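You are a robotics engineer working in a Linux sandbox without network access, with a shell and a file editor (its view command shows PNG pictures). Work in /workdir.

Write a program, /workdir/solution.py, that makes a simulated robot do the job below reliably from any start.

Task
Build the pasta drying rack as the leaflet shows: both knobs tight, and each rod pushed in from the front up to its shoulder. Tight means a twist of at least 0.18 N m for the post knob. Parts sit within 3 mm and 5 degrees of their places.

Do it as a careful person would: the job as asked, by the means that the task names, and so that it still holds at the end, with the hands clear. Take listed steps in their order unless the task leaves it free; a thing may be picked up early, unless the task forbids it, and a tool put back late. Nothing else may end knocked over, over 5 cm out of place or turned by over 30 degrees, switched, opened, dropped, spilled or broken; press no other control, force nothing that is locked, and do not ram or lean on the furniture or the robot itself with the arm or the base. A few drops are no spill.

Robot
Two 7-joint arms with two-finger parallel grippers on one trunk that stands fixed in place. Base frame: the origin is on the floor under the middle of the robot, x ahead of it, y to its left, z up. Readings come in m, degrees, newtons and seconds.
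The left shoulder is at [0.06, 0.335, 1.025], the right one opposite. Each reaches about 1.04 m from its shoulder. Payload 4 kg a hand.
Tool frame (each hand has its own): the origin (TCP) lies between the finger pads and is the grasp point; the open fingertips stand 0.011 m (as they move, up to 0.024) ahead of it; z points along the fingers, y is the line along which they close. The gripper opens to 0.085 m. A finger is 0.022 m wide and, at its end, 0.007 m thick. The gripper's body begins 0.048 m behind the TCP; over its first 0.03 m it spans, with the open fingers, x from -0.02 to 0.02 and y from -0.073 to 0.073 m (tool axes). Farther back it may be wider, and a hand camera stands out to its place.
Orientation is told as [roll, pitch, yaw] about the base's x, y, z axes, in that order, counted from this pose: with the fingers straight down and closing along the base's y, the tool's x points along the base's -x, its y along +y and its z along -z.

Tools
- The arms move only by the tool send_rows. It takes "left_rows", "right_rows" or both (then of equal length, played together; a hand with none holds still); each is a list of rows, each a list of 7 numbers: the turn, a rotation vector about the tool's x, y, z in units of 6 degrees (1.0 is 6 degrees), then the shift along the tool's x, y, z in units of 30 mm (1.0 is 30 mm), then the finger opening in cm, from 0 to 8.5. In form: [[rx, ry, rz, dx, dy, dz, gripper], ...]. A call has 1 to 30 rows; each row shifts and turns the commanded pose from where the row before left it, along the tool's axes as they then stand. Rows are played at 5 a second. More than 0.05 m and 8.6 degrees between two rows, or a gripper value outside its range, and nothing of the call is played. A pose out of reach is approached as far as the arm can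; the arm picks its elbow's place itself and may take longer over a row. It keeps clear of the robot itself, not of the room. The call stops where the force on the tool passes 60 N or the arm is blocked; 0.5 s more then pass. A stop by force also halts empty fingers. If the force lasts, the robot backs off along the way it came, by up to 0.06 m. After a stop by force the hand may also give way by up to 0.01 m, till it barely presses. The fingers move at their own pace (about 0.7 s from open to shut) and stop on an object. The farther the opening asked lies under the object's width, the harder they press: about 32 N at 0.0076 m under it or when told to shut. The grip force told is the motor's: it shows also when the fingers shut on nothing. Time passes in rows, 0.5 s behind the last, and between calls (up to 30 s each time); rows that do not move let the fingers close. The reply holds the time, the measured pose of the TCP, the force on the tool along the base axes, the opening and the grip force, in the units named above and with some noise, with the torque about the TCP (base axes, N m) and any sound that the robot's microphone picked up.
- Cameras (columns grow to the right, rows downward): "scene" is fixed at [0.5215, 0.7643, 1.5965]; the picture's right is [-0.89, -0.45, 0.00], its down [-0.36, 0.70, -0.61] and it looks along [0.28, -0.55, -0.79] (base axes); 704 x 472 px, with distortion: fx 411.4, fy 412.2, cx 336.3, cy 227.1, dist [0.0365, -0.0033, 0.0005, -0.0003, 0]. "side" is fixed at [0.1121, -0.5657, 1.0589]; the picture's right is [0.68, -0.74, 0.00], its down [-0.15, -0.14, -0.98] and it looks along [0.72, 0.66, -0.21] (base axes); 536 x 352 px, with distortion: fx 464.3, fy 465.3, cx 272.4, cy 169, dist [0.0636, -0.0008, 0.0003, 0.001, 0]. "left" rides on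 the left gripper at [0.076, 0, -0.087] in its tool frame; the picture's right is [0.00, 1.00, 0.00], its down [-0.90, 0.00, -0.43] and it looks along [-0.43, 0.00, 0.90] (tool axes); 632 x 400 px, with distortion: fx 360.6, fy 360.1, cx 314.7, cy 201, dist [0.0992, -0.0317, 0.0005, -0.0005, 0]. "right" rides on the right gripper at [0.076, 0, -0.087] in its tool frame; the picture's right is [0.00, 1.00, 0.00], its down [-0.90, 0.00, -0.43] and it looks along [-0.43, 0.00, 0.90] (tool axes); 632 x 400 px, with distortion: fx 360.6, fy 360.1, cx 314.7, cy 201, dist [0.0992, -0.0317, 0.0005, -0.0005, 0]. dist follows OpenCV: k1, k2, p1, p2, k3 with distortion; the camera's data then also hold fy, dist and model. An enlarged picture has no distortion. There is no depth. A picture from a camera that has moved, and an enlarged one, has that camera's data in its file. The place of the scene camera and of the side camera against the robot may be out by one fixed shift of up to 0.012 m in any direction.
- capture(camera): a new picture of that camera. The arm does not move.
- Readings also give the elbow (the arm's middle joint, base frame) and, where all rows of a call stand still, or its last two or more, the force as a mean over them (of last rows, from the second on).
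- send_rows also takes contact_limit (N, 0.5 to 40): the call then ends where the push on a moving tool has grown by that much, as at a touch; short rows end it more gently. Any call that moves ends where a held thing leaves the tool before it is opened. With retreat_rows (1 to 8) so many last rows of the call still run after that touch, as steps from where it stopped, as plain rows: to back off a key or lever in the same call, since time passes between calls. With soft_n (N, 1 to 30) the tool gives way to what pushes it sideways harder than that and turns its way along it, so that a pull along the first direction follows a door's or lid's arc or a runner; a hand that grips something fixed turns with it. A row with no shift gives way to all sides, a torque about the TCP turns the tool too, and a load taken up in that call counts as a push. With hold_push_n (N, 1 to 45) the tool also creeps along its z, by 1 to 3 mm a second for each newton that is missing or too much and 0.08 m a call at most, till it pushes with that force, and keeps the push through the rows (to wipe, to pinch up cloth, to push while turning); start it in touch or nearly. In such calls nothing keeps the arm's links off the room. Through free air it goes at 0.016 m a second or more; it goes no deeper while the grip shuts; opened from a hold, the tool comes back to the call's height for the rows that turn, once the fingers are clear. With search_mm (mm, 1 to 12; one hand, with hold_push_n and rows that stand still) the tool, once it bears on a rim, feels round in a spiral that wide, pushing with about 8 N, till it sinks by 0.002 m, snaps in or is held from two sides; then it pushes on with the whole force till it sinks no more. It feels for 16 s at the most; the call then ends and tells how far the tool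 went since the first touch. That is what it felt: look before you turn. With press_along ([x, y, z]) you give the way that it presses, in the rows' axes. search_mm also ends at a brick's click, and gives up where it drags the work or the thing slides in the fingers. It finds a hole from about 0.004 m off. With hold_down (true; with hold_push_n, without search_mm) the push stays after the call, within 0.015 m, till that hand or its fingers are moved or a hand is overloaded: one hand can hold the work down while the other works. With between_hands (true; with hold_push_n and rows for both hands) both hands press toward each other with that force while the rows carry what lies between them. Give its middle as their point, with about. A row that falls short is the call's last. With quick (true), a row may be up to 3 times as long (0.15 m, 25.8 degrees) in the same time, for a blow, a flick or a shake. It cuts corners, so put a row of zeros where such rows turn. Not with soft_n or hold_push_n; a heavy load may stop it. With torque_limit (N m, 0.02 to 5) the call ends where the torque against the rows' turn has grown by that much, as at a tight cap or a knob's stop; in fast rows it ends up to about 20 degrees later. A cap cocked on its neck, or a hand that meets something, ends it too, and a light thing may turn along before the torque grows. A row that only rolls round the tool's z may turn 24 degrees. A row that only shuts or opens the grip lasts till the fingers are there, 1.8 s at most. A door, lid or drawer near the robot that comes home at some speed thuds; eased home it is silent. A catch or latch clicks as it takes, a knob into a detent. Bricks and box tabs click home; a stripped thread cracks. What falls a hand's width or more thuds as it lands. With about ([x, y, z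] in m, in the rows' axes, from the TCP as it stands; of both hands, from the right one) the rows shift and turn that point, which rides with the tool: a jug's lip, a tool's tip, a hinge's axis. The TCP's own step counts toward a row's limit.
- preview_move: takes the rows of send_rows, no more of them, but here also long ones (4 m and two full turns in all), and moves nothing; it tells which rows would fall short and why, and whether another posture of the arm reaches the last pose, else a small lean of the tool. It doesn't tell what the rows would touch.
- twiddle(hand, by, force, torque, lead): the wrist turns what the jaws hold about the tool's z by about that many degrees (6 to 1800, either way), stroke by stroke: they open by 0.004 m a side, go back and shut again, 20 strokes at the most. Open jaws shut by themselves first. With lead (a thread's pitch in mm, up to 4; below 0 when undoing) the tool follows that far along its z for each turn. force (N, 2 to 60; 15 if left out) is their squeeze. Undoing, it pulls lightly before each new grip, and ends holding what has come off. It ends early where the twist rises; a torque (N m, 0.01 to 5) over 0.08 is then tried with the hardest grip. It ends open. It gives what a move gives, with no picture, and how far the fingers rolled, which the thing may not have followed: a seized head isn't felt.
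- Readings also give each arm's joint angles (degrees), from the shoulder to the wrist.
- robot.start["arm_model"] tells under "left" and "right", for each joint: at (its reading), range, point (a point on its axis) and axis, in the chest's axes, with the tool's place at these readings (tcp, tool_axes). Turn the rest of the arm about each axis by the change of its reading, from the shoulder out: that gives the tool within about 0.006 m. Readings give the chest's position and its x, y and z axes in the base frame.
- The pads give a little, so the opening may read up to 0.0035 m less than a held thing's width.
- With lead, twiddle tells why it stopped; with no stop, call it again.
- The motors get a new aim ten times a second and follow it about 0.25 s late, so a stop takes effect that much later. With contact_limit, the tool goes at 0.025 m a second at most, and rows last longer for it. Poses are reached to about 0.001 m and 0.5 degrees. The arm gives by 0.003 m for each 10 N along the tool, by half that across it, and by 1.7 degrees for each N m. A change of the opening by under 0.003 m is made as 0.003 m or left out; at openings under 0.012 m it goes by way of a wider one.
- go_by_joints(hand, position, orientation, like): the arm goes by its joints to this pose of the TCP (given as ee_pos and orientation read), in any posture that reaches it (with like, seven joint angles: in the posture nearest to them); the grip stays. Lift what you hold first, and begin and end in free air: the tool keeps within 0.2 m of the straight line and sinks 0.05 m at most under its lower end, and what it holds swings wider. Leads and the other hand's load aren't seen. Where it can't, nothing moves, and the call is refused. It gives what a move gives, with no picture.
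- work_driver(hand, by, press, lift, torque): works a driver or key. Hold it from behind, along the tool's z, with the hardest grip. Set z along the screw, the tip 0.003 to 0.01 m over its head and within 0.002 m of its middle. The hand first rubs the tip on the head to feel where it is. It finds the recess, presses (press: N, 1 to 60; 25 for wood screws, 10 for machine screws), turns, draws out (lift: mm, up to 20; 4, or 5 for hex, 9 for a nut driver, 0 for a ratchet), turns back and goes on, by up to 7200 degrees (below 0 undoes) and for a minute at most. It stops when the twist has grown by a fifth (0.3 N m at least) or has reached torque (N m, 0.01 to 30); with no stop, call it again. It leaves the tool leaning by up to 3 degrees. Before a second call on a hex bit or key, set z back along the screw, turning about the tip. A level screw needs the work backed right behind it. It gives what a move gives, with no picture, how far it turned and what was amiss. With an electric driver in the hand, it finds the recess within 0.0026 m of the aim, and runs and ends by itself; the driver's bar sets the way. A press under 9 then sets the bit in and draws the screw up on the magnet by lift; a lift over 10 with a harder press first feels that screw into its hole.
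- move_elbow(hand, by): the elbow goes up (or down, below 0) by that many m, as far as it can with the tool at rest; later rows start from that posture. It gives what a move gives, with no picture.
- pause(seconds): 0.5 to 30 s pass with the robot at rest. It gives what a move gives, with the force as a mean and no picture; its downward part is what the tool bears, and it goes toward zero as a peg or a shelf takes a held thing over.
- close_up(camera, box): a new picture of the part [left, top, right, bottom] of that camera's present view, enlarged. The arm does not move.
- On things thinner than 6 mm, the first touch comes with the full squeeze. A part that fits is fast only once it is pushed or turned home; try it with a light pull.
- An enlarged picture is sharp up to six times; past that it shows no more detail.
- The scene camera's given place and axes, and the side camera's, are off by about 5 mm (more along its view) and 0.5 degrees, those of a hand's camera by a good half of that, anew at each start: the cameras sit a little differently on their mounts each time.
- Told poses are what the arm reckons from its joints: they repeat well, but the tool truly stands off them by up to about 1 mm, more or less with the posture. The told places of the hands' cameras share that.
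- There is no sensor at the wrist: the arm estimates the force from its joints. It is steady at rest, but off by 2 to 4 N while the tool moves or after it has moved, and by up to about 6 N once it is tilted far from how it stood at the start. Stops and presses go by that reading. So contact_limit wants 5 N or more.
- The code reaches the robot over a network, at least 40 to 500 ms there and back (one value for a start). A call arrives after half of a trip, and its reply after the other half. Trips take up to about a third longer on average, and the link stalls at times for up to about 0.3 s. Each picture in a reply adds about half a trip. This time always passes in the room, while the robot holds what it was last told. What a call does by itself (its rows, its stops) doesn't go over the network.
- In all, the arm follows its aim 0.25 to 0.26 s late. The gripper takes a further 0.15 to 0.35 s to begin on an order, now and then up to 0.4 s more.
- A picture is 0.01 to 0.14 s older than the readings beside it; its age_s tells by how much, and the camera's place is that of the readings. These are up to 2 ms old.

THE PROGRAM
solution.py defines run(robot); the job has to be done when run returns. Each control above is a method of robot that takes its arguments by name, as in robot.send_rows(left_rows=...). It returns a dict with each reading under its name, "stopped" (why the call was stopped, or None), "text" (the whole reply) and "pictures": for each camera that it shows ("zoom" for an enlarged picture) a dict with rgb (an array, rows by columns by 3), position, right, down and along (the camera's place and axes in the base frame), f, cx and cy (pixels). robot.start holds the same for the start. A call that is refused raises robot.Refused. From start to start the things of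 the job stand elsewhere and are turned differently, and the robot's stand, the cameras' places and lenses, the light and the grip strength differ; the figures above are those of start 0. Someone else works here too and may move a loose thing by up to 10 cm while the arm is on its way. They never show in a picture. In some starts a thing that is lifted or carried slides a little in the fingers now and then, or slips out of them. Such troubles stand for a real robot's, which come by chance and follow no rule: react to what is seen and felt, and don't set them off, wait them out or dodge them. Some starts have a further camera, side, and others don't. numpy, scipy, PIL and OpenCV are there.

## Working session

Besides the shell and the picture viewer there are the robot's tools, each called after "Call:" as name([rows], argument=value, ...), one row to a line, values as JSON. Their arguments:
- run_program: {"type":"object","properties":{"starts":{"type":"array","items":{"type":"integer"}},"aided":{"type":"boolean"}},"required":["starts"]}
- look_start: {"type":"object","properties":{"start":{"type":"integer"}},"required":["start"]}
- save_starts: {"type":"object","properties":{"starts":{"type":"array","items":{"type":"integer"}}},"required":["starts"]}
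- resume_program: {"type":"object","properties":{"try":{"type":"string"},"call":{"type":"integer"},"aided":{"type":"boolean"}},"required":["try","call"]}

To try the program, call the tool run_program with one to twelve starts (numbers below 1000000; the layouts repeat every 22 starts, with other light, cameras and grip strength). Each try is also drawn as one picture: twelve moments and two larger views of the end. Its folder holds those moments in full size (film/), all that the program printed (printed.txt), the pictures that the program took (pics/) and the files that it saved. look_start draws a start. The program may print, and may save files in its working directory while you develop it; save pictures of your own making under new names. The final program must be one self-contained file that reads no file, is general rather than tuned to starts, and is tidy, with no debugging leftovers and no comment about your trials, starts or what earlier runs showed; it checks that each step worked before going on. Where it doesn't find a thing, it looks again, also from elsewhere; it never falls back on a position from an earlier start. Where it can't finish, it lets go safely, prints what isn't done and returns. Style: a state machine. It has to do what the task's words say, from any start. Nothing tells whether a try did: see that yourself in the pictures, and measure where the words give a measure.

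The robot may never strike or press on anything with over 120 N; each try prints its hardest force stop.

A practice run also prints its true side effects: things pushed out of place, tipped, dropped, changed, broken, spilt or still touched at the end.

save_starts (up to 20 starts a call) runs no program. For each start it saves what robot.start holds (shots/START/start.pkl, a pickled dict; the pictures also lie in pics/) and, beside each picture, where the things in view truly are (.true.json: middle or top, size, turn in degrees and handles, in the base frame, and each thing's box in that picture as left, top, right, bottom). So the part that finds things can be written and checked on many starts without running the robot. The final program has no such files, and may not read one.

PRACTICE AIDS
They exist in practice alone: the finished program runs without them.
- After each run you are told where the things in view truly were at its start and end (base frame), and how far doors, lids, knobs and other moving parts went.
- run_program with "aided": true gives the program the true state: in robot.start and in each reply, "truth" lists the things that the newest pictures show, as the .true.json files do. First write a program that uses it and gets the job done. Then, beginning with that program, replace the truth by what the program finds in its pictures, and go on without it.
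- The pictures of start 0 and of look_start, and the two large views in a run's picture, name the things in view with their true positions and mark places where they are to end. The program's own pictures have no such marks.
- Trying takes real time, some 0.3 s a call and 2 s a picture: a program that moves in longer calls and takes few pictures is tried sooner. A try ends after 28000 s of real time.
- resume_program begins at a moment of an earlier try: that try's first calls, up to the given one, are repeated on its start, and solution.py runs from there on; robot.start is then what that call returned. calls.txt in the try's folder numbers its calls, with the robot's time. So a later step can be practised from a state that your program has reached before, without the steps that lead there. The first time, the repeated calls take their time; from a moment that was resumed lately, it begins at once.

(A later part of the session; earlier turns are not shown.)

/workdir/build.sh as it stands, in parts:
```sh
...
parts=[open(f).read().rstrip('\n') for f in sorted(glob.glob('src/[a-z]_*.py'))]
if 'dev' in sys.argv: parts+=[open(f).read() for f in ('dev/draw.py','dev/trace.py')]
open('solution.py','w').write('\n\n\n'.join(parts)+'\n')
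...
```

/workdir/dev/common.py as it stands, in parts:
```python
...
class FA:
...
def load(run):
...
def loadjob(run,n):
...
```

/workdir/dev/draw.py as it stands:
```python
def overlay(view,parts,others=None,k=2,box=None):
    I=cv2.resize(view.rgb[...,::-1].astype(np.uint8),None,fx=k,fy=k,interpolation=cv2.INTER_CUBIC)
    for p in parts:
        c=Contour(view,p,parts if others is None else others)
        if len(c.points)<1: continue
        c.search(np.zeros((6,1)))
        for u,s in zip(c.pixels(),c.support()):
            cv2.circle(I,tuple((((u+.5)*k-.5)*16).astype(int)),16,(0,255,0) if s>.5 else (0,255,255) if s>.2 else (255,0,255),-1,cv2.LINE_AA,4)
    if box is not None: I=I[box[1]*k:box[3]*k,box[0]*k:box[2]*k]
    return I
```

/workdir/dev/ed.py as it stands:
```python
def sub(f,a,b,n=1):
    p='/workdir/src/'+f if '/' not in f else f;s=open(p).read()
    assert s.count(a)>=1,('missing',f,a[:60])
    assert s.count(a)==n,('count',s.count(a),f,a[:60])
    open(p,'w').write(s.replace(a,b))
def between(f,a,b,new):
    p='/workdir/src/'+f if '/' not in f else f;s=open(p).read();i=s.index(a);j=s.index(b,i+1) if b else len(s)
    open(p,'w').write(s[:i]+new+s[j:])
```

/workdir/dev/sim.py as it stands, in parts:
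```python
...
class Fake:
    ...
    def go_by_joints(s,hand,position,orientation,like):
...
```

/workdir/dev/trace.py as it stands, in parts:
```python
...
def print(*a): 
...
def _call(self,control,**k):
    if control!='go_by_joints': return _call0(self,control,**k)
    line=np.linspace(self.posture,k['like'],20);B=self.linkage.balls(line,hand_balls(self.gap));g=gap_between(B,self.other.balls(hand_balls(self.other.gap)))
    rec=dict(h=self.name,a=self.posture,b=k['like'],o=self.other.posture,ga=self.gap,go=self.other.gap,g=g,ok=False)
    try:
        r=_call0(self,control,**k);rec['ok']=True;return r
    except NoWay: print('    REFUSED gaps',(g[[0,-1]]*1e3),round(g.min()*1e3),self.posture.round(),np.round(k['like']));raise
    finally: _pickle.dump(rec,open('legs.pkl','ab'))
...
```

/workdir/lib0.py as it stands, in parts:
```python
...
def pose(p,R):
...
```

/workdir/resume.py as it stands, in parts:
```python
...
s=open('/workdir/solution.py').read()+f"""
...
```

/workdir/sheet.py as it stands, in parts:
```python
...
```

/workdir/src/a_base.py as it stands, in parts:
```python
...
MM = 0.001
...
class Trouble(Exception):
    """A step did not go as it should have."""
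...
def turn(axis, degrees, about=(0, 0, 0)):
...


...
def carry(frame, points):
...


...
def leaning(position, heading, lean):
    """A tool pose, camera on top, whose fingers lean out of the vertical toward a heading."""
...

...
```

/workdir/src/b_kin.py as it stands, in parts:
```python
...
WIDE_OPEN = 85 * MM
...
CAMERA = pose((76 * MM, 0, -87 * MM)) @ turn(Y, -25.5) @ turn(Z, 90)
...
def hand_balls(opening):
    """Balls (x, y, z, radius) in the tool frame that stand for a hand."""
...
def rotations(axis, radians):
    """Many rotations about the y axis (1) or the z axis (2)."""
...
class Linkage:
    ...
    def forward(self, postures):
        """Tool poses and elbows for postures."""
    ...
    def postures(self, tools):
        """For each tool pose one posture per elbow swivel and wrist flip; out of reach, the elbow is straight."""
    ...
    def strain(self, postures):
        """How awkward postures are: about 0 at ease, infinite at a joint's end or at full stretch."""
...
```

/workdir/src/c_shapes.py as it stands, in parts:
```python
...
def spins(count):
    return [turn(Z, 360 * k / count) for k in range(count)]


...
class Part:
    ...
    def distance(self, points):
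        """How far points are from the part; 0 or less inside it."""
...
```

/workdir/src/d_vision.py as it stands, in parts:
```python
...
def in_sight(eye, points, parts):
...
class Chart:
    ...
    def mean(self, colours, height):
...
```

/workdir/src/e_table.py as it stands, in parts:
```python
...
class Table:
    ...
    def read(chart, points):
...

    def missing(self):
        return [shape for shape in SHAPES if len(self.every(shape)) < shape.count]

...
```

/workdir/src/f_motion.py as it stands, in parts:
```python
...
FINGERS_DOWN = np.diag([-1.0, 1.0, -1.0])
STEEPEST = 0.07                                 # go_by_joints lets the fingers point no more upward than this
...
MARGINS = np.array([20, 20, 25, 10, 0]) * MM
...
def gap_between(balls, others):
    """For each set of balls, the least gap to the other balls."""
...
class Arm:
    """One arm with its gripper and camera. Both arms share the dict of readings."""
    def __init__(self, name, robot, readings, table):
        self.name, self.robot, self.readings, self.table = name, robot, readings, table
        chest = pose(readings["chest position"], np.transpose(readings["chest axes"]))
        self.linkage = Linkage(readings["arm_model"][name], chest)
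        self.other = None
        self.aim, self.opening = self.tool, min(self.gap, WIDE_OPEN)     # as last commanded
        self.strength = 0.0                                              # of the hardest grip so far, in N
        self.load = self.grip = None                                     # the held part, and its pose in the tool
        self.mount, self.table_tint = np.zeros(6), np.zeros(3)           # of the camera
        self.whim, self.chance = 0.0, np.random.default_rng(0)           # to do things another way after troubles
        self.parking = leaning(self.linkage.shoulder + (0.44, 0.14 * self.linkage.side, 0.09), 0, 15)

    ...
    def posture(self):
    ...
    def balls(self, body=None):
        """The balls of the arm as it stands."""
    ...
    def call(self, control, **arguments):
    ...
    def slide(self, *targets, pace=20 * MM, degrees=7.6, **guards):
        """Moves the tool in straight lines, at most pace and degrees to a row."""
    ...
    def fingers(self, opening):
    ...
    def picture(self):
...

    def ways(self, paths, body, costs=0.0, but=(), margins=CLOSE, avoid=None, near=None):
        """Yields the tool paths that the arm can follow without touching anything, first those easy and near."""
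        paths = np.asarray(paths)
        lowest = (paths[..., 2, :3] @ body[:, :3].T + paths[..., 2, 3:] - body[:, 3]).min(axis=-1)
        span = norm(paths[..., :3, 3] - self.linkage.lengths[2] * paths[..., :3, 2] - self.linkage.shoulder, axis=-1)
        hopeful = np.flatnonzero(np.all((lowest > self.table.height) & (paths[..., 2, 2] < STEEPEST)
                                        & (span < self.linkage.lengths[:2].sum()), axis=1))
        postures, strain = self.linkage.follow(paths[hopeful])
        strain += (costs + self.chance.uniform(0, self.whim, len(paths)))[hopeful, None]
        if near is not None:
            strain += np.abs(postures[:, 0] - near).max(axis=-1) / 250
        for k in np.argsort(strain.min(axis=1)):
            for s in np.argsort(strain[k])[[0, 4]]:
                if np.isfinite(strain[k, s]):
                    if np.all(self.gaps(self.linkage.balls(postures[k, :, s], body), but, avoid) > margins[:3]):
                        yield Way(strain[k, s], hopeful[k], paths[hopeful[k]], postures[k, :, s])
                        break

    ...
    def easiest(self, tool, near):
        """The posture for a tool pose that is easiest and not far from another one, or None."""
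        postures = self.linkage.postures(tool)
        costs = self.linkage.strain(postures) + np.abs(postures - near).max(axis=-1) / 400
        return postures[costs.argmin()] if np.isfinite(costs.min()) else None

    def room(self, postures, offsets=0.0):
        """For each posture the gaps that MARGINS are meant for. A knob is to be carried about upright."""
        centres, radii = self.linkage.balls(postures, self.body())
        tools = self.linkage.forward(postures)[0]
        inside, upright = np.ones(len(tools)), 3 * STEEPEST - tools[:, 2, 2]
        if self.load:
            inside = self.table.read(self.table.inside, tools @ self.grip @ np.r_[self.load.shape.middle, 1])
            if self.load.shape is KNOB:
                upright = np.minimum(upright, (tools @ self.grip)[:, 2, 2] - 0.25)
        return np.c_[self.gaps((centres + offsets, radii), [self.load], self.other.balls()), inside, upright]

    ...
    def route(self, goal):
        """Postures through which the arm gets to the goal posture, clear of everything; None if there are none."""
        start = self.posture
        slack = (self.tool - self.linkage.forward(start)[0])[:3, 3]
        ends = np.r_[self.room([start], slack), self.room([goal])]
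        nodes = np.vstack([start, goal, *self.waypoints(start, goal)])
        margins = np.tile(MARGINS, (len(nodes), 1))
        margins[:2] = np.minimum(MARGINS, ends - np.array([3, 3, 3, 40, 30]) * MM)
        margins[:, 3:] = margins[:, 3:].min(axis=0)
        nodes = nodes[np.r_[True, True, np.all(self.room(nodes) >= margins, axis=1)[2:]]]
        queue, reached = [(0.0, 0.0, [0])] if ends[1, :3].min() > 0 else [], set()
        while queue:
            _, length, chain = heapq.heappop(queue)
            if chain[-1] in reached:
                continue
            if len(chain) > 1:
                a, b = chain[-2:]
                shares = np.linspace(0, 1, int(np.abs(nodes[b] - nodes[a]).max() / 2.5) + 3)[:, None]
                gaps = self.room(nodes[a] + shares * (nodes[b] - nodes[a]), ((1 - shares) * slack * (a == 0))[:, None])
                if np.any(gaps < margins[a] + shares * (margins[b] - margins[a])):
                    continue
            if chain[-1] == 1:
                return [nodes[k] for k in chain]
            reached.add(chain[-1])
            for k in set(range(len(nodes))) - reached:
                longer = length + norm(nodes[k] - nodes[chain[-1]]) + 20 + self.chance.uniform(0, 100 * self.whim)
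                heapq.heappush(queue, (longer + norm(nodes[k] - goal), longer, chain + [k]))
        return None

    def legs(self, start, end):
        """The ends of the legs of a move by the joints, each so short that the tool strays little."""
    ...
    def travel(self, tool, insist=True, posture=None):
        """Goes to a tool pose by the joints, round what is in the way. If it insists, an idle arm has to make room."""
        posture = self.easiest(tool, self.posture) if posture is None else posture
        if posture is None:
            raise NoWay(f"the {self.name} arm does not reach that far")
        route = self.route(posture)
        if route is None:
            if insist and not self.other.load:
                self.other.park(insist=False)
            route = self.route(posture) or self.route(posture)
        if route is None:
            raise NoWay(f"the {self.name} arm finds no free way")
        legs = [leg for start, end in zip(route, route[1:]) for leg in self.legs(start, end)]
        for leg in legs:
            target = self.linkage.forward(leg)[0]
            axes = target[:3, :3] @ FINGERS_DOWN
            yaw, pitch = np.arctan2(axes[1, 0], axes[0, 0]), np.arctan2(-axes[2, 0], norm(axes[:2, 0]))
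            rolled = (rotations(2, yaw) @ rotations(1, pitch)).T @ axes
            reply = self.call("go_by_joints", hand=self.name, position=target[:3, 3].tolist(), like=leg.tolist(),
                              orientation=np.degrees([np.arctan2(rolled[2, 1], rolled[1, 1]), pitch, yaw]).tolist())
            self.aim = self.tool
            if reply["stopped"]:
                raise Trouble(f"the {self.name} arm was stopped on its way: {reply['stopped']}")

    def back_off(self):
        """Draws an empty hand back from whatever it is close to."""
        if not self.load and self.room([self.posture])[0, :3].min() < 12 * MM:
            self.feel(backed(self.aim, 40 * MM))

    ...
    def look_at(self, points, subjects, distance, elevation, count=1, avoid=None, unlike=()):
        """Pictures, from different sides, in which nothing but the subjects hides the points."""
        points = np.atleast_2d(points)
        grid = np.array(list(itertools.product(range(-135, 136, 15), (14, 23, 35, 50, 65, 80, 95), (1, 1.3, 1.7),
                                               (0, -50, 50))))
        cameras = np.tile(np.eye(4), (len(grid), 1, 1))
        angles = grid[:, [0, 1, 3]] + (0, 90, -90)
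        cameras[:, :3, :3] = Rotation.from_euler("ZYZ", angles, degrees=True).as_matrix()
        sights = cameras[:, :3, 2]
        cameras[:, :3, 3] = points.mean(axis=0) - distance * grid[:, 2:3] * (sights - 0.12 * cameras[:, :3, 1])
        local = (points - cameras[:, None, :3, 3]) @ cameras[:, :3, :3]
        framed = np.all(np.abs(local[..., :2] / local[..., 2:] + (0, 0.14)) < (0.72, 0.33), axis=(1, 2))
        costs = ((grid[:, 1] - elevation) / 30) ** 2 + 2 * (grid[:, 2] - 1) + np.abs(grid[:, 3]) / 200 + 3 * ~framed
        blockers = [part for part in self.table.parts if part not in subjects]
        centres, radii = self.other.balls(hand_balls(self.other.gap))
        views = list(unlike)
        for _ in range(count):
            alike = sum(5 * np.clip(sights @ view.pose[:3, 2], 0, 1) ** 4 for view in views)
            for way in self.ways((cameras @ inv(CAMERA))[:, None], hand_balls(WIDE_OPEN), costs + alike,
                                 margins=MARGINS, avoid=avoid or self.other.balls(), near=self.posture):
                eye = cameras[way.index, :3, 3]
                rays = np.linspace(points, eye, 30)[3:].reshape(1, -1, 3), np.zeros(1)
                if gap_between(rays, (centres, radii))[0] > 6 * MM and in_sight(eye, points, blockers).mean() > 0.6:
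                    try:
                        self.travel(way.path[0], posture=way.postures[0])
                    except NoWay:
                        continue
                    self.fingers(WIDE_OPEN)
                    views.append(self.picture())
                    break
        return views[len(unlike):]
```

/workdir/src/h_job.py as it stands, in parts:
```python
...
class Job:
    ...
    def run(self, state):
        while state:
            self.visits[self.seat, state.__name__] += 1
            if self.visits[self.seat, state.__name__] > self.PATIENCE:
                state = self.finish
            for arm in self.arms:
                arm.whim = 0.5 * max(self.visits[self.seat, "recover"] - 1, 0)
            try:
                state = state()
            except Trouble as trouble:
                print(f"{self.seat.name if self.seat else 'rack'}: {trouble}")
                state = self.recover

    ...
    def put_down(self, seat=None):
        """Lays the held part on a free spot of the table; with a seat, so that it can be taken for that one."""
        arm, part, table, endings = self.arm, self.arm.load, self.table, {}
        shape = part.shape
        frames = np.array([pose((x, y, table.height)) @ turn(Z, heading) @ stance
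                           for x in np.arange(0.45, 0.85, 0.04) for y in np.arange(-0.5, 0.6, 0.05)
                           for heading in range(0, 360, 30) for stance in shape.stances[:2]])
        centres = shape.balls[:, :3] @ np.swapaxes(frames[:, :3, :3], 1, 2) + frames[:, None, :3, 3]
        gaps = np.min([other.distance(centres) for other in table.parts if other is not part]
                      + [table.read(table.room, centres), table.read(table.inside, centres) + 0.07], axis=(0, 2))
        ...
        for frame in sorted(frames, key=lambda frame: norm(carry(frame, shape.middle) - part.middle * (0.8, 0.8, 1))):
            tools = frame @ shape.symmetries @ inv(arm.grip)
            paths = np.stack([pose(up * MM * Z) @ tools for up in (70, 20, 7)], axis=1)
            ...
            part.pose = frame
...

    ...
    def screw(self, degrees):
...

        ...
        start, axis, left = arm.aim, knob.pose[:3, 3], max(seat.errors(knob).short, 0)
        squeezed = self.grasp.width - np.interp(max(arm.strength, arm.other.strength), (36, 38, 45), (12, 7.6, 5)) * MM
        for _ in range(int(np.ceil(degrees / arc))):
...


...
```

```bash
cd /workdir && cat > /tmp/e4.py <<'E'
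exec(open('/workdir/dev/ed.py').read())
H='h_job.py';G='g_seats.py';T='e_table.py';F='f_motion.py'
between(F,'''        blockers = [part for part in self.table.parts if part not in subjects]''',None,'''        blockers = [part for part in self.table.parts if part not in subjects]
        other_arm = self.other.balls(hand_balls(self.other.gap))

        def free_sight(way):
            eye = cameras[way.index, :3, 3]
            rays = np.linspace(points, eye, 30)
            return (gap_between((rays[3:].reshape(1, -1, 3), 0), other_arm)[0] > 6 * MM
                    and in_sight(eye, rays[1], blockers).mean() > 0.6)

        views = list(unlike)
        for _ in range(count):
            alike = sum(5 * np.clip(sights @ view.pose[:3, 2], 0, 1) ** 4 for view in views)
            ways, any_ways = itertools.tee(self.ways(
                (cameras @ inv(CAMERA))[:, None], hand_balls(WIDE_OPEN), costs + alike,
                margins=MARGINS, avoid=avoid or self.other.balls(), near=self.posture))
            for way in itertools.islice(itertools.chain(filter(free_sight, ways), any_ways), 60):
                try:
                    self.travel(way.path[0], posture=way.postures[0])
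                except NoWay:
                    continue
                self.fingers(WIDE_OPEN)
                views.append(self.picture())
                break
        return views[len(unlike):]
''')
sub(F,'''in which nothing but the subjects hides the points."""''','''in which, if it can be, nothing but the subjects hides the points."""''')
sub(F,'3 * STEEPEST - tools[:, 2, 2]','1.15 * STEEPEST - tools[:, 2, 2]')
sub(F,'np.array([3, 3, 3, 40, 30]) * MM','np.array([3, 3, 3, 40, 12]) * MM')
sub(H,'(36, 38, 45), (12, 7.6, 5))','(30, 45), (13, 8))')
between(H,'''        frames = np.array([pose((x, y, table.height)) @ turn(Z, heading) @ stance''','''            tools = frame @ shape.symmetries''','''        for frame in itertools.chain.from_iterable(self.table.free_spots(part, stance) for stance in shape.stances):
''')
sub(H,'''        arm, part, table, endings = self.arm, self.arm.load, self.table, {}
        shape = part.shape
''','''        arm, part, shape, endings = self.arm, self.arm.load, self.arm.load.shape, {}
''')
sub(T,'''    def missing(self):''','''    def free_spots(self, part, stance):
        """The poses in which a part can be laid down in that stance, the near ones first."""
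        frames = np.array([pose((x, y, self.height)) @ turned for turned in spins(12) @ stance
                           for x in np.arange(0.45, 0.85, 0.04) for y in np.arange(-0.5, 0.6, 0.05)])
        centres = part.shape.balls[:, :3] @ np.swapaxes(frames[:, :3, :3], 1, 2) + frames[:, None, :3, 3]
        gaps = np.min([other.distance(centres) for other in self.parts if other is not part]
                      + [self.read(self.room, centres), self.read(self.inside, centres) + 0.07], axis=(0, 2))
        frames = frames[(gaps > 0.045) & (self.read(self.inside, centres.mean(axis=1)) > 0.06)]
        return sorted(frames, key=lambda frame: norm(carry(frame, part.shape.middle) - part.middle * (0.8, 0.8, 1)))

    def missing(self):''')
sub(T,'@ turned for turned in spins(12) @ stance','@ lie for lie in spins(12) @ stance')
sub('c_shapes.py','return [turn(Z, 360 * k / count) for k in range(count)]','return np.array([turn(Z, 360 * k / count) for k in range(count)])')
E
python3 /tmp/e4.py; cat > /tmp/t5.py <<'E'
exec(open('dev/common.py').read())
np.set_printoptions(precision=0)
class Stop(Exception):pass
def tr(s,tool,insist=True,posture=None): print('travel',posture,s.route(posture) is not None,time.process_time()-t);raise Stop
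Arm.travel=tr
for run,n,f in (('035_start43',43,'watch'),('035_start43',105,'put_down'),('032_start27',72,'put_down'),('032_start27',72,'bring'),('035_start58',5,'bring')):
    job=loadjob(run,n);t=time.process_time()
    try: print(getattr(job,f)())
    except (Stop,Trouble) as e: print(f,e)
E
python3 /tmp/t5.py; cat > dev/exp.py <<'E'
def experiment(job,name):
    a=job.arm;q0=a.posture;q1=np.array([32.,66,-56,57,-67,-43,24])
    def go(q,tag,like=True):
        target=a.linkage.forward(q)[0];e=Rotation.from_matrix(target[:3,:3]@FINGERS_DOWN).as_euler('xyz',degrees=True)
        try: r=a.robot.go_by_joints(hand=a.name,position=target[:3,3].tolist(),orientation=e.tolist(),**({'like':list(map(float,q))} if like else {}));a.readings.update(r);a.aim=a.tool;print(tag,'ok',a.posture);return True
        except a.robot.Refused as x: print(tag,'refused',x)
    def back(): go(q0,'  back')
    go(q1,'direct') and back()
    go(q1,'nolike',False) and back()
    for s in(.8,.6,.4):
        if go(q0+s*(q1-q0),f'part {s}'): go(q1,'  rest');back();break
    print('slide',a.slide(*a.linkage.forward(np.linspace(a.posture,q1,8)[1:])[0]),a.posture)
    back()
    a.other.travel(leaning((.5,.6,1.15),30,15));print(a.other.posture)
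    go(q1,'other away')
E
./resume.py 035_start23 56 dev/exp.py
```

```text
travel [ 40.  63. -11.  80. -17. -58.  20.] True 0.08921290399999993
watch 
travel [  7.  52. -12.  64.  11.  65. -19.] True 0.891329262
put_down 
travel [  6.  40. -15.  93.  11.  47.  34.] True 0.09434604600000007
put_down 
travel [  7.  39. -30.  73.  41.  48.  42.] True 0.04323800599999994
bring 
travel [ 37.  79. -20.  45. -53. -65.  56.] True 0.050248119000000147
bring 
try 035_start23 call 653 == bring rod 1
```

Call:
resume_program(try="035_start23", call=653)

```text
start 23: the program ran to its end; ended at 1402 s after 12 calls; force stops 0; side effects: pr rod0 is still touched; picture: runs/037_start23/film.png
truly, at the start (base frame, m): pasta rack foot middle [0.815, 0.138, 0.755], turned -122.0 degrees; rack post middle [0.696, 0.441, 0.752], turned -89.0 degrees; rack post middle [0.752, 0.568, 0.752], turned -74.0 degrees; cross beam middle [0.693, 0.388, 0.754], turned 0.0 degrees; drying rod middle [0.751, -0.141, 0.764], turned -87.0 degrees; drying rod middle [0.753, -0.177, 0.764], turned -87.0 degrees; drying rod middle [0.755, -0.213, 0.764], turned -87.0 degrees; drying rod middle [0.757, -0.249, 0.764], turned -87.0 degrees; drying rod middle [0.758, -0.285, 0.764], turned -87.0 degrees; drying rod middle [0.76, -0.321, 0.764], turned -87.0 degrees; post knob middle [0.555, 0.262, 0.757], turned 34.0 degrees; post knob middle [0.561, 0.13, 0.757], turned -171.0 degrees; rod rest middle [0.75, -0.231, 0.752], turned -87.0 degrees
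truly, at the end (base frame, m): pasta rack foot middle [0.815, 0.138, 0.755], turned -122.0 degrees; rack post middle [0.741, 0.019, 0.874], turned -125.0 degrees; rack post middle [0.889, 0.257, 0.874], turned -126.0 degrees; cross beam middle [0.814, 0.139, 0.974], turned -122.0 degrees; drying rod middle [0.609, 0.195, 0.81], turned -91.0 degrees; drying rod middle [0.753, -0.179, 0.764], turned -87.0 degrees; drying rod middle [0.755, -0.215, 0.764], turned -87.0 degrees; drying rod middle [0.757, -0.251, 0.764], turned -87.0 degrees; drying rod middle [0.759, -0.286, 0.764], turned -87.0 degrees; drying rod middle [0.761, -0.322, 0.764], turned -87.0 degrees; post knob middle [0.889, 0.257, 1.005], turned -51.0 degrees; post knob middle [0.741, 0.019, 1.006], turned 145.0 degrees
```

```bash
cd /workdir && cut -c1-160 runs/037_start23/log.txt | tail -22
```

```text
direct refused it found no way there; nothing moved
nolike ok [ 65.2  58.3  32.4  59.5 -20.    6.8 -88.2]
  back ok [ 50.4  59.9  -6.8  51.4  26.   58.6 -64.9]
part 0.8 refused it found no way there; nothing moved
part 0.6 ok [ 38.4  64.7 -38.7  55.1 -22.8  -3.  -16.2]
  rest refused it found no way there; nothing moved
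  back ok [ 50.5  60.   -6.9  51.5  26.3  58.6 -64.8]
slide True [ 66.6  58.9  36.4  59.9 -39.4   7.6 -71.6]
  back ok [ 50.6  60.1  -6.7  51.3  26.4  58.8 -65.3]
[-31.5  17.    0.7  69.   -0.8  79.    2.3]
other away refused it found no way there; nothing moved
```

```bash
cd /workdir && cat > /tmp/t3.py <<'E'
exec(open('dev/common.py').read())
K={h:FA(h).K for h in('left','right')};R=[]
for f in sorted(glob.glob('runs/03[235]*/legs.pkl')):
    h=open(f,'rb')
    while 1:
        try:r=pickle.load(h);r['f']=f[5:-9];R.append(r)
        except EOFError:break
np.set_printoptions(precision=0)
B=np.array([r['b'] for r in R]);ok=np.array([r['ok'] for r in R]);H=np.array([r['h']=='right' for r in R])
for g in ([32,66,-56,57,-67,-43,24],[78,62,10,45,-109,-64,28]):
    d=np.abs(B-g).max(1)+1000*~H
    for k in np.argsort(d)[:14]:
        if ok[k]: print(B[k],round(d[k]),np.array(R[k]['a']))
    print()
m=ok&H&(B[:,5]<-35)&(B[:,4]<-50);print(np.unique((B[m,4:]/5).round()*5,axis=0).T)
print(K['right'].limits)
E
python3 /tmp/t3.py
```

```text
[ 27.  56. -50.  79. -61. -43.   4.] 22 [ 14.  35. -24.  88. -30. -17.  -1.]
[ 31.  48. -29.  62. -59. -66.   9.] 27 [  2.  51. -36.  66. -63.  -4.  47.]
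[ 15.  37. -31.  76. -60. -30.  31.] 29 [-16.  51. -40.  74. -66.  28.  67.]
[ 43.  43. -24.  78. -75. -32.  12.] 32 [ 14.  32. -49.  58. -72.  22.  47.]
[ 28.  59. -24.  75. -41. -13.  27.] 32 [ 49.  56. -25.  89. -52. -84. -48.]
[ 30.  69. -37.  84. -34. -67.  52.] 33 [  6.  68. -51. 105.  18. -46.  14.]
[ 24.  45. -22.  90. -70. -12.  35.] 34 [-14.  38. -45.  74. -74.  59. 100.]
[ 27.  77. -40.  57. -33. -15.   8.] 34 [ 51.  82. -40.  34. -40. -75.  71.]

[ 52.  56. -10.  68. -89. -50.  48.] 26 [ 50.  73. -10.  51. -76. -91.  56.]
[ 60.  61.  -0.  66. -88. -92.  53.] 28 [ 20.  62.   1. 118. -58. -94.  59.]
[  83.   40.   11.   43. -108.  -36.   52.] 28 [ 26.  25. -49.  64. -58. -16.  89.]
[  87.   68.   22.   61. -115.  -95.   55.] 31 [ 59.  53.   8.  61. -94. -50.  64.]
[ 62.  72. -19.  57. -76. -90.  43.] 33 [ 62.  82. -19.  57. -76. -90.  43.]
[ 62.  83. -20.  55. -76. -90.  45.] 33 [ 32.  69. -21.  85. -27. -67.  29.]
[ 50.  74. -10.  49. -76. -91.  58.] 33 [ 60.  61.  -0.  67. -88. -92.  52.]
[ 43.  43. -24.  78. -75. -32.  12.] 35 [ 14.  32. -49.  58. -72.  22.  47.]
[ 60.  54.  10.  59. -98. -49.  66.] 38 [ 28.  39.  -9.  58. -68.  -5.  68.]
[ 55.  62. -11.  75. -71. -89.  44.] 38 [ 69.  52.   0.  86. -84. -88.  42.]
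[ 69.  52.  -0.  85. -84. -88.  43.] 40 [ 22.  32.  -5. 112. -75. -77.   4.]
[ 38.  36. -14.  86. -69. -37.  51.] 41 [ 72.  53.   1. 102. -73. -84.  24.]

[[-125. -115. -115. -110. -105. -100. -100. -100.  -95.  -90.  -90.  -90.  -90.  -90.  -85.  -85.  -85.  -85.  -85.  -85.  -85.  -80.  -80.  -80.  -80.  -75.  -75.
   -75.  -75.  -75.  -75.  -70.  -70.  -70.  -70.  -70.  -70.  -70.  -70.  -70.  -70.  -65.  -65.  -65.  -65.  -65.  -65.  -65.  -60.  -60.  -60.  -60.  -60.  -60.
   -60.  -60.  -55.  -55.  -55.  -55.  -55.  -55.  -55.  -55.  -55.  -50.  -50.  -50.]
 [ -35.  -95.  -75.  -35.  -70.  -80.  -65.  -50.  -80.  -90.  -90.  -65.  -55.  -50.  -90.  -90.  -90.  -90.  -90.  -80.  -70.  -90.  -90.  -85.  -85.  -90.  -90.
   -85.  -80.  -70.  -60.  -95.  -90.  -90.  -85.  -80.  -75.  -75.  -60.  -50.  -35.  -90.  -90.  -85.  -70.  -65.  -60.  -45.  -90.  -90.  -90.  -85.  -85.  -80.
   -65.  -45.  -95.  -90.  -90.  -85.  -85.  -85.  -75.  -70.  -40.  -80.  -75.  -50.]
 [  60.   55.   30.   50.  105.   35.  -20.   65.   75.   45.   55.   50.   45.   50.   40.   45.   65.   80.   90.   80.   45.   20.   75.  -35.  -25.   45.   60.
   -20.    5.  105.   -5.   25.   45.   85.   25.  -55.   80.   85.   85.    5.   50.  -15.  100.  -30.   95.   80.   80.   35.   50.   95.  100.   80.   95.   90.
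    10.    5.   60.   -5.   45.  -50.   40.   95.  140.   -5.   75.  100.   85.   90.]]
[[-175. -126. -175.    2. -175. -117. -175.]
 [ 175.  126.  175.  145.  175.  117.  175.]]
```

```bash
cd /workdir && cat > /tmp/e5.py <<'E'
exec(open('/workdir/dev/ed.py').read())
H='h_job.py';G='g_seats.py';T='e_table.py';F='f_motion.py'
sub(F,'''        self.parking = leaning(''','''        self.refused = []                                                # postures that the robot found no way to
        self.parking = leaning(''')
sub(F,'''    def ways(self, paths, body''','''    def misgiving(self, postures):
        """What speaks against postures that are like refused ones."""
        return sum(3 * (np.abs(postures - refused).max(axis=-1) < 25) for refused in self.refused)

    def ways(self, paths, body''')
sub(F,'''len(paths)))[hopeful, None]
''','''len(paths)))[hopeful, None] + self.misgiving(postures[:, 0])
''')
sub(F,'''        costs = self.linkage.strain(postures) + np.abs(postures - near).max(axis=-1) / 400
''','''        costs = self.linkage.strain(postures) + self.misgiving(postures) + np.abs(postures - near).max(axis=-1) / 400
''')
between(F,'''        legs = [leg for start, end in zip(route''','''    def back_off(self):''','''        for start, end in zip(route, route[1:]):
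            for leg in self.legs(start, end):
                self.swing_to(leg)

    def swing_to(self, posture):
        target = self.linkage.forward(posture)[0]
        axes = target[:3, :3] @ FINGERS_DOWN
        yaw, pitch = np.arctan2(axes[1, 0], axes[0, 0]), np.arctan2(-axes[2, 0], norm(axes[:2, 0]))
        rolled = (rotations(2, yaw) @ rotations(1, pitch)).T @ axes
        try:
            reply = self.call("go_by_joints", hand=self.name, position=target[:3, 3].tolist(), like=posture.tolist(),
                              orientation=np.degrees([np.arctan2(rolled[2, 1], rolled[1, 1]), pitch, yaw]).tolist())
        except NoWay:
            self.refused.append(posture)
            raise
        self.aim = self.tool
        if reply["stopped"]:
            raise Trouble(f"the {self.name} arm was stopped on its way: {reply['stopped']}")

''')
sub(H,'''0.5 * max(self.visits[self.seat, "recover"] - 1, 0)''','''min(0.3 * self.visits[self.seat, "recover"], 2)''')
sub('dev/trace.py',"    except NoWay: print(","    except NoWay: _C[0]-=1;print(")
E
python3 /tmp/e5.py; grep -c . runs/035_start23/calls.txt; tail -2 runs/035_start23/log.txt | head -1;  awk '/#8 call/,/#12 call/' runs/035_start58/log.txt | cut -c1-160 ; awk '/#8 call/,/#11 call/' runs/035_start66/log.txt | cut -c1-160; awk '/#81 call/,/#82 call/' runs/035_start58/log.txt | cut -c1-160;awk '/#22 call/,/#26 call/' runs/035_start23/log.txt | cut -c1-160
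```

```text
1016
[2026s cpu 128] #104 call 1021 == finish 
[121s cpu 24] #8 call 52 == recover right post
    begin left cost 0.76 idx 0 [  36.   61.  -11.   45.   10.   75. -105.] [570.4 -98.3 835.7]
    fit5 rod rest 0.69/0.2 | beam 0.82/1.1 | post 0.91/0.4 | post 0.93/2.4 | knob 0.85/0.8 | knob 0.83/0.5 | rod 0.92/0.2 | rod 0.93/0.2 | rod 0.91/0.3 | rod 0.
    fit6 rod rest 0.68/0.1 | beam 0.82/0.9 | post 0.91/0.1 | post 0.93/0.1 | knob 0.85/0.0 | knob 0.83/0.0 | rod 0.92/0.0 | rod 0.93/0.0 | rod 0.91/0.0 | rod 0.
[166s cpu 28] #9 call 78 == pick right post
    begin right cost 0.54 idx 0 [ 22.  52. -13.  65.  15.  73.  24.] [571.  -98.4 842.9]
    fit7 rod rest 0.72/1.2 | post 0.91/1.7 | rod 0.81/1.0 | rod 0.61/1.0 | rod 0.84/1.4 | rod 0.65/0.7 | rod 0.75/1.6 | rod 0.82/1.3
    home right post False [-24.5 366.3  80.5]
    take right cost 1.50 at [ 15.9   0.  107.8] z [-9.8  0.  -1.7] open 40
    ! right send_rows ['stopped in row 6 (right hand): the force on the tool changed by as much as was asked; the commanded pose now l'] [-0.1, 0.1, 0.9]
right post: the fingers met something beside the post
[179s cpu 29] #10 call 84 == recover right post
    fit8 rod rest 0.69/1.2 | beam 0.86/1.0 | post 0.91/0.2 | post 0.07/4.7 | knob 0.85/0.2 | knob 0.84/0.3 | rod 0.92/1.0 | rod 0.91/1.0 | rod 0.92/1.4 | rod 0.
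    adopted []
    adopted [('post', array([643.4, -42.7, 752.3]))]
    fit9 rod rest 0.69/0.1 | beam 0.86/1.0 | post 0.91/0.3 | knob 0.85/0.1 | knob 0.84/0.2 | rod 0.93/0.1 | rod 0.91/0.1 | rod 0.92/0.1 | rod 0.92/0.1 | rod 0.9
[238s cpu 36] #11 call 119 == pick right post
    begin right cost 1.16 idx 0 [ 22.  58. -12.  50.  10.  72.  28.] [643.8 -41.2 841.3]
    fit10 rod rest 0.56/3.0 | rod 0.45/0.6 | rod 0.80/1.2 | post 0.95/1.5
    home right post False [-23.1 279.9  80.5]
    take right cost 2.49 at [ 14.4   0.  105. ] z [-10.   0.   0.] open 32
    gap 0.0239 41.4
    load11 0.87 [-0.   0.9  1.1] [ 0.  -0.2  0.2]
[258s cpu 37] #12 call 130 == bring right post
[156s cpu 25] #8 call 69 == pick left post
    begin left cost 1.19 idx 0 [-20.  66. -11.  32.  10.  82.  -3.] [722.1 544.5 842.5]
    fit8 beam 0.82/1.3 | post 0.95/1.3
    home left post False [-22.1 335.   80.2]
    take left cost 2.16 at [14.4  0.  75. ] z [-10.   0.   0.] open 40
    ! left send_rows ['stopped in row 7 (left hand): the force on the tool changed by as much as was asked; the commanded pose now li'] [1.4, 1.9, 1.8]
left post: the fingers met something beside the post
[175s cpu 26] #9 call 78 == recover left post
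    fit9 rod rest 0.59/0.6 | beam 0.93/1.4 | post 0.21/8.6 | knob 0.86/1.1 | knob 0.83/0.4 | rod 0.94/0.6 | rod 0.91/0.3 | rod 0.92/0.2 | rod 0.91/0.2 | rod 0.9
    adopted []
    adopted [('post', array([668.4, 503.4, 752.8]))]
    fit10 rod rest 0.59/0.1 | beam 0.93/0.4 | knob 0.87/0.2 | knob 0.83/0.2 | rod 0.95/0.1 | rod 0.91/0.1 | rod 0.92/0.1 | rod 0.91/0.1 | rod 0.91/0.1 | rod 0.9
[229s cpu 32] #10 call 104 == pick left post
    begin left cost 0.58 idx 0 [-16.  55.   0.  57.  -0.  69.  -2.] [669.7 504.2 842.6]
    fit11 beam 0.90/0.9 | post 0.92/1.2
    home left post False [-23.1 366.6  80.4]
    take left cost 1.26 at [ 14.4   0.  105. ] z [-10.   0.   0.] open 40
    gap 0.0241 28.8
    load12 0.87 [-0.1  0.3  1.1] [0.  0.2 0. ]
[245s cpu 33] #11 call 113 == bring left post
[1943s cpu 67] #81 call 1062 == pick rod 4
    begin left cost 0.39 idx 0 [ 42.  58. -24.  66.  62.  30. -58.] [ 592.7 -274.8  854.3]
    fit76 rod rest 0.60/2.0 | rod 0.91/0.6 | rod 0.90/0.7 | rod 0.93/0.5
    home rod 4 False [263.9 360.   44.7]
    take left cost 1.70 at [ 15.3   0.  -34.8] z [-7.7  0.   6.4] open 27
    ! left send_rows ['left hand out of reach, approached as far as the arm can: row 2 (row 2: the arm would meet the other arm; shor'] [-0.1, 0.4, 1.3]
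rod 4: the fingers met something beside the rod
[1956s cpu 67] #82 call 1070 == recover rod 4
[312s cpu 32] #22 call 141 == regrasp beam
    begin right cost 2.82 idx 13 [  1.  39.  -0.  79. -28.  64. -78.] [ 600.7 -191.4  921. ]
    begin left cost 0.60 idx 0 [  9.  43. -27.  62.  -4.  66.  64.] [600.  -11.5 988.4]
    load17 0.87 [112.7  -0.3 -43.6] [ 0.1 28.9 -0.3]
    take left cost 0.93 at [ 0.  14.5 -6.8] z [-0.  -9.1  4.2] open 44
beam: the fingers did not get the beam
[347s cpu 33] #23 call 154 == recover beam
[347s cpu 33] #24 call 154 == bring beam
[347s cpu 33] #25 call 154 == regrasp beam
    begin right cost 2.90 idx 61 [  4.  49. -13.  83. -58.  53. -63.] [599.8  20.4 916.4]
    begin left cost 0.70 idx 0 [ 11.  43. -27.  56.  18.  85.  56.] [600. 105. 993.]
    load18 0.94 [-38.4   0.8 116.1] [-0.2 16.5  0.2]
    take left cost 1.95 at [  0.  12. -55.] z [ -0. -10.   0.] open 44
    gap 0.0281 30.8
[372s cpu 34] #26 call 165 == bring beam
```

```bash
cd /workdir && awk '/#14 call/,/#22 call/' runs/035_start23/log.txt | cut -c1-130 | grep -v "home\|fit"; awk '/#17 call/,/#27 call/' runs/035_start43/log.txt | cut -c1-130 | grep -v "home\|fit"; python3 - <<'E'
import cv2,numpy as np
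ims=[cv2.imread(f'/workdir/runs/{f}.jpg') for f in ('035_start23/fit17','035_start23/fit18','035_start43/fit20')]
cv2.imwrite('/tmp/a.jpg',np.vstack([i for i in ims if i.shape[1]==1264]))
E
```

```text
[234s cpu 28] #14 call 104 == pick beam
    begin left cost 0.02 idx 0 [-10.  56. -12.  56.  10.  69.  -1.] [694.4 388.8 841.8]
    take left cost 0.02 at [11.9  0.  -0. ] z [-10.   0.   0.] open 46
    gap 0.0299 30.7
    load14 0.81 [-0.2  0.4  0.9] [ 0.   0.3 -0. ]
[256s cpu 29] #15 call 115 == bring beam
[256s cpu 29] #16 call 115 == regrasp beam
    begin left cost 2.75 idx 113 [ 12.  42. -14.  69.  10.  70.  34.] [600.5 149.9 917.7]
    begin right cost 0.53 idx 0 [ 10.  63. -11. 121.  40. -86. -81.] [575.3  27.8 905. ]
    load15 0.71 [77.3 -0.5  4.4] [ 0.4 -0.6 -0. ]
    take right cost 2.06 at [ 0.  14.5 61.8] z [-0.  -9.1 -4.2] open 44
    gap 0.0281 30.8
[295s cpu 31] #17 call 132 == bring beam
    begin right cost 0.55 idx 1 [ 34.  64. -34.  66. -48. -79. -30.] [ 771.5   92.8 1055.6]
    REFUSED gaps [538.4 227. ] 227 [  8.  31. -18. 120. -46. -64. -46.] [ 34.  54. -34.  66. -48. -79. -30.]
beam: go_by_joints was refused: it found no way there; nothing moved
[302s cpu 31] #18 call 135 == recover beam
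[302s cpu 31] #19 call 135 == bring beam
    begin right cost 0.40 idx 1 [ 34.  64. -34.  66. -48. -79. -30.] [ 771.5   92.8 1055.6]
[307s cpu 31] #20 call 137 == line_up beam
    load16 0.93 [-71.8   0.   34.4] [-0.   0.1  0.4]
[312s cpu 32] #21 call 141 == bring beam
[312s cpu 32] #22 call 141 == regrasp beam
[340s cpu 46] #17 call 141 == pick beam
    begin left cost 0.03 idx 0 [-10.  53. -12.  62.  11.  66.  -2.] [676.4 388.  841.5]
    take left cost 0.03 at [11.9  0.  -0. ] z [-10.   0.   0.] open 46
    gap 0.03 38.6
    load18 0.86 [-0.1 -0.1  0.5] [-0.  -0.1  0.1]
[366s cpu 47] #18 call 153 == bring beam
[366s cpu 47] #19 call 153 == regrasp beam
    begin left cost 2.75 idx 113 [ 12.  42. -14.  70.  10.  69.  34.] [600.  149.9 917. ]
    begin right cost 0.37 idx 0 [ 10.  63. -11. 120.  40. -86. -81.] [575.3  27.8 904.7]
    load19 0.70 [79.4  0.   1.2] [ 0.2 -0.3 -0.1]
    take right cost 1.81 at [ 0.  14.5 61.8] z [-0.  -9.1 -4.2] open 44
    gap 0.0281 37.9
[408s cpu 48] #20 call 170 == bring beam
    begin right cost 0.31 idx 1 [ 17.  54. -25.  87. -10. -51. -63.] [ 797.7   75.8 1055.7]
[413s cpu 48] #21 call 172 == line_up beam
    load20 0.78 [-75.6   0.1  30.8] [ 0.1 -1.   0.2]
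[418s cpu 50] #22 call 177 == bring beam
[418s cpu 50] #23 call 177 == regrasp beam
    begin right cost 2.81 idx 537 [ 14.  66. -21. 103.   1. -77. -71.] [736.9   6.9 905.3]
    begin left cost 0.52 idx 2 [ 32.  63.  -0. 122. -32. -94. -93.] [663.  150.  904.7]
    load21 0.87 [-0.5  0.7  0.9] [-0.3  0.3 -0.3]
    take left cost 0.60 at [ 0. 12. -0.] z [ -0. -10.   0.] open 44
    gap 0.0281 38.0
[463s cpu 51] #24 call 195 == bring beam
    begin left cost 0.19 idx 3 [ 15.  47. -14. 101. -27. -64. -66.] [ 800.6  137.6 1055.7]
[466s cpu 51] #25 call 197 == line_up beam
    load22 0.90 [-0.3 -0.   0.7] [ 0.1  0.2 -0.1]
[482s cpu 52] #26 call 207 == insert beam
    glance [31.1  0.6  0.4 31.6 30.6]
    glance [27.2  0.9  0.3 27.2 27.2]
    glance [29.7  1.1  0.4 29.9 29.4]
    glance [25.7  0.4  0.7 24.  27.4]
    glance [26.7  1.   1.4 23.5 30. ]
    glance [25.4  1.   0.8 23.5 27.3]
    glance [26.9  0.9  1.1 24.4 29.5]
    glance [25.2  1.   1.  23.  27.3]
    glance [27.1  0.5  1.7 23.  31.3]
    glance [26.   0.4  0.6 24.9 27.1]
    glance [27.2  1.5  1.  24.9 29.5]
    glance [25.4  1.5  0.8 23.6 27.2]
    glance [26.6  1.3  1.2 23.8 29.5]
    glance [25.2  1.2  0.8 23.2 27.2]
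    glance [25.9  0.6  1.6 22.3 29.6]
    glance [25.3  0.7  0.9 23.2 27.4]
    glance [28.1  1.4  1.  25.9 30.2]
    glance [24.4  1.3  0.5 23.4 25.3]
[545s cpu 56] #27 call 274 == release beam
```

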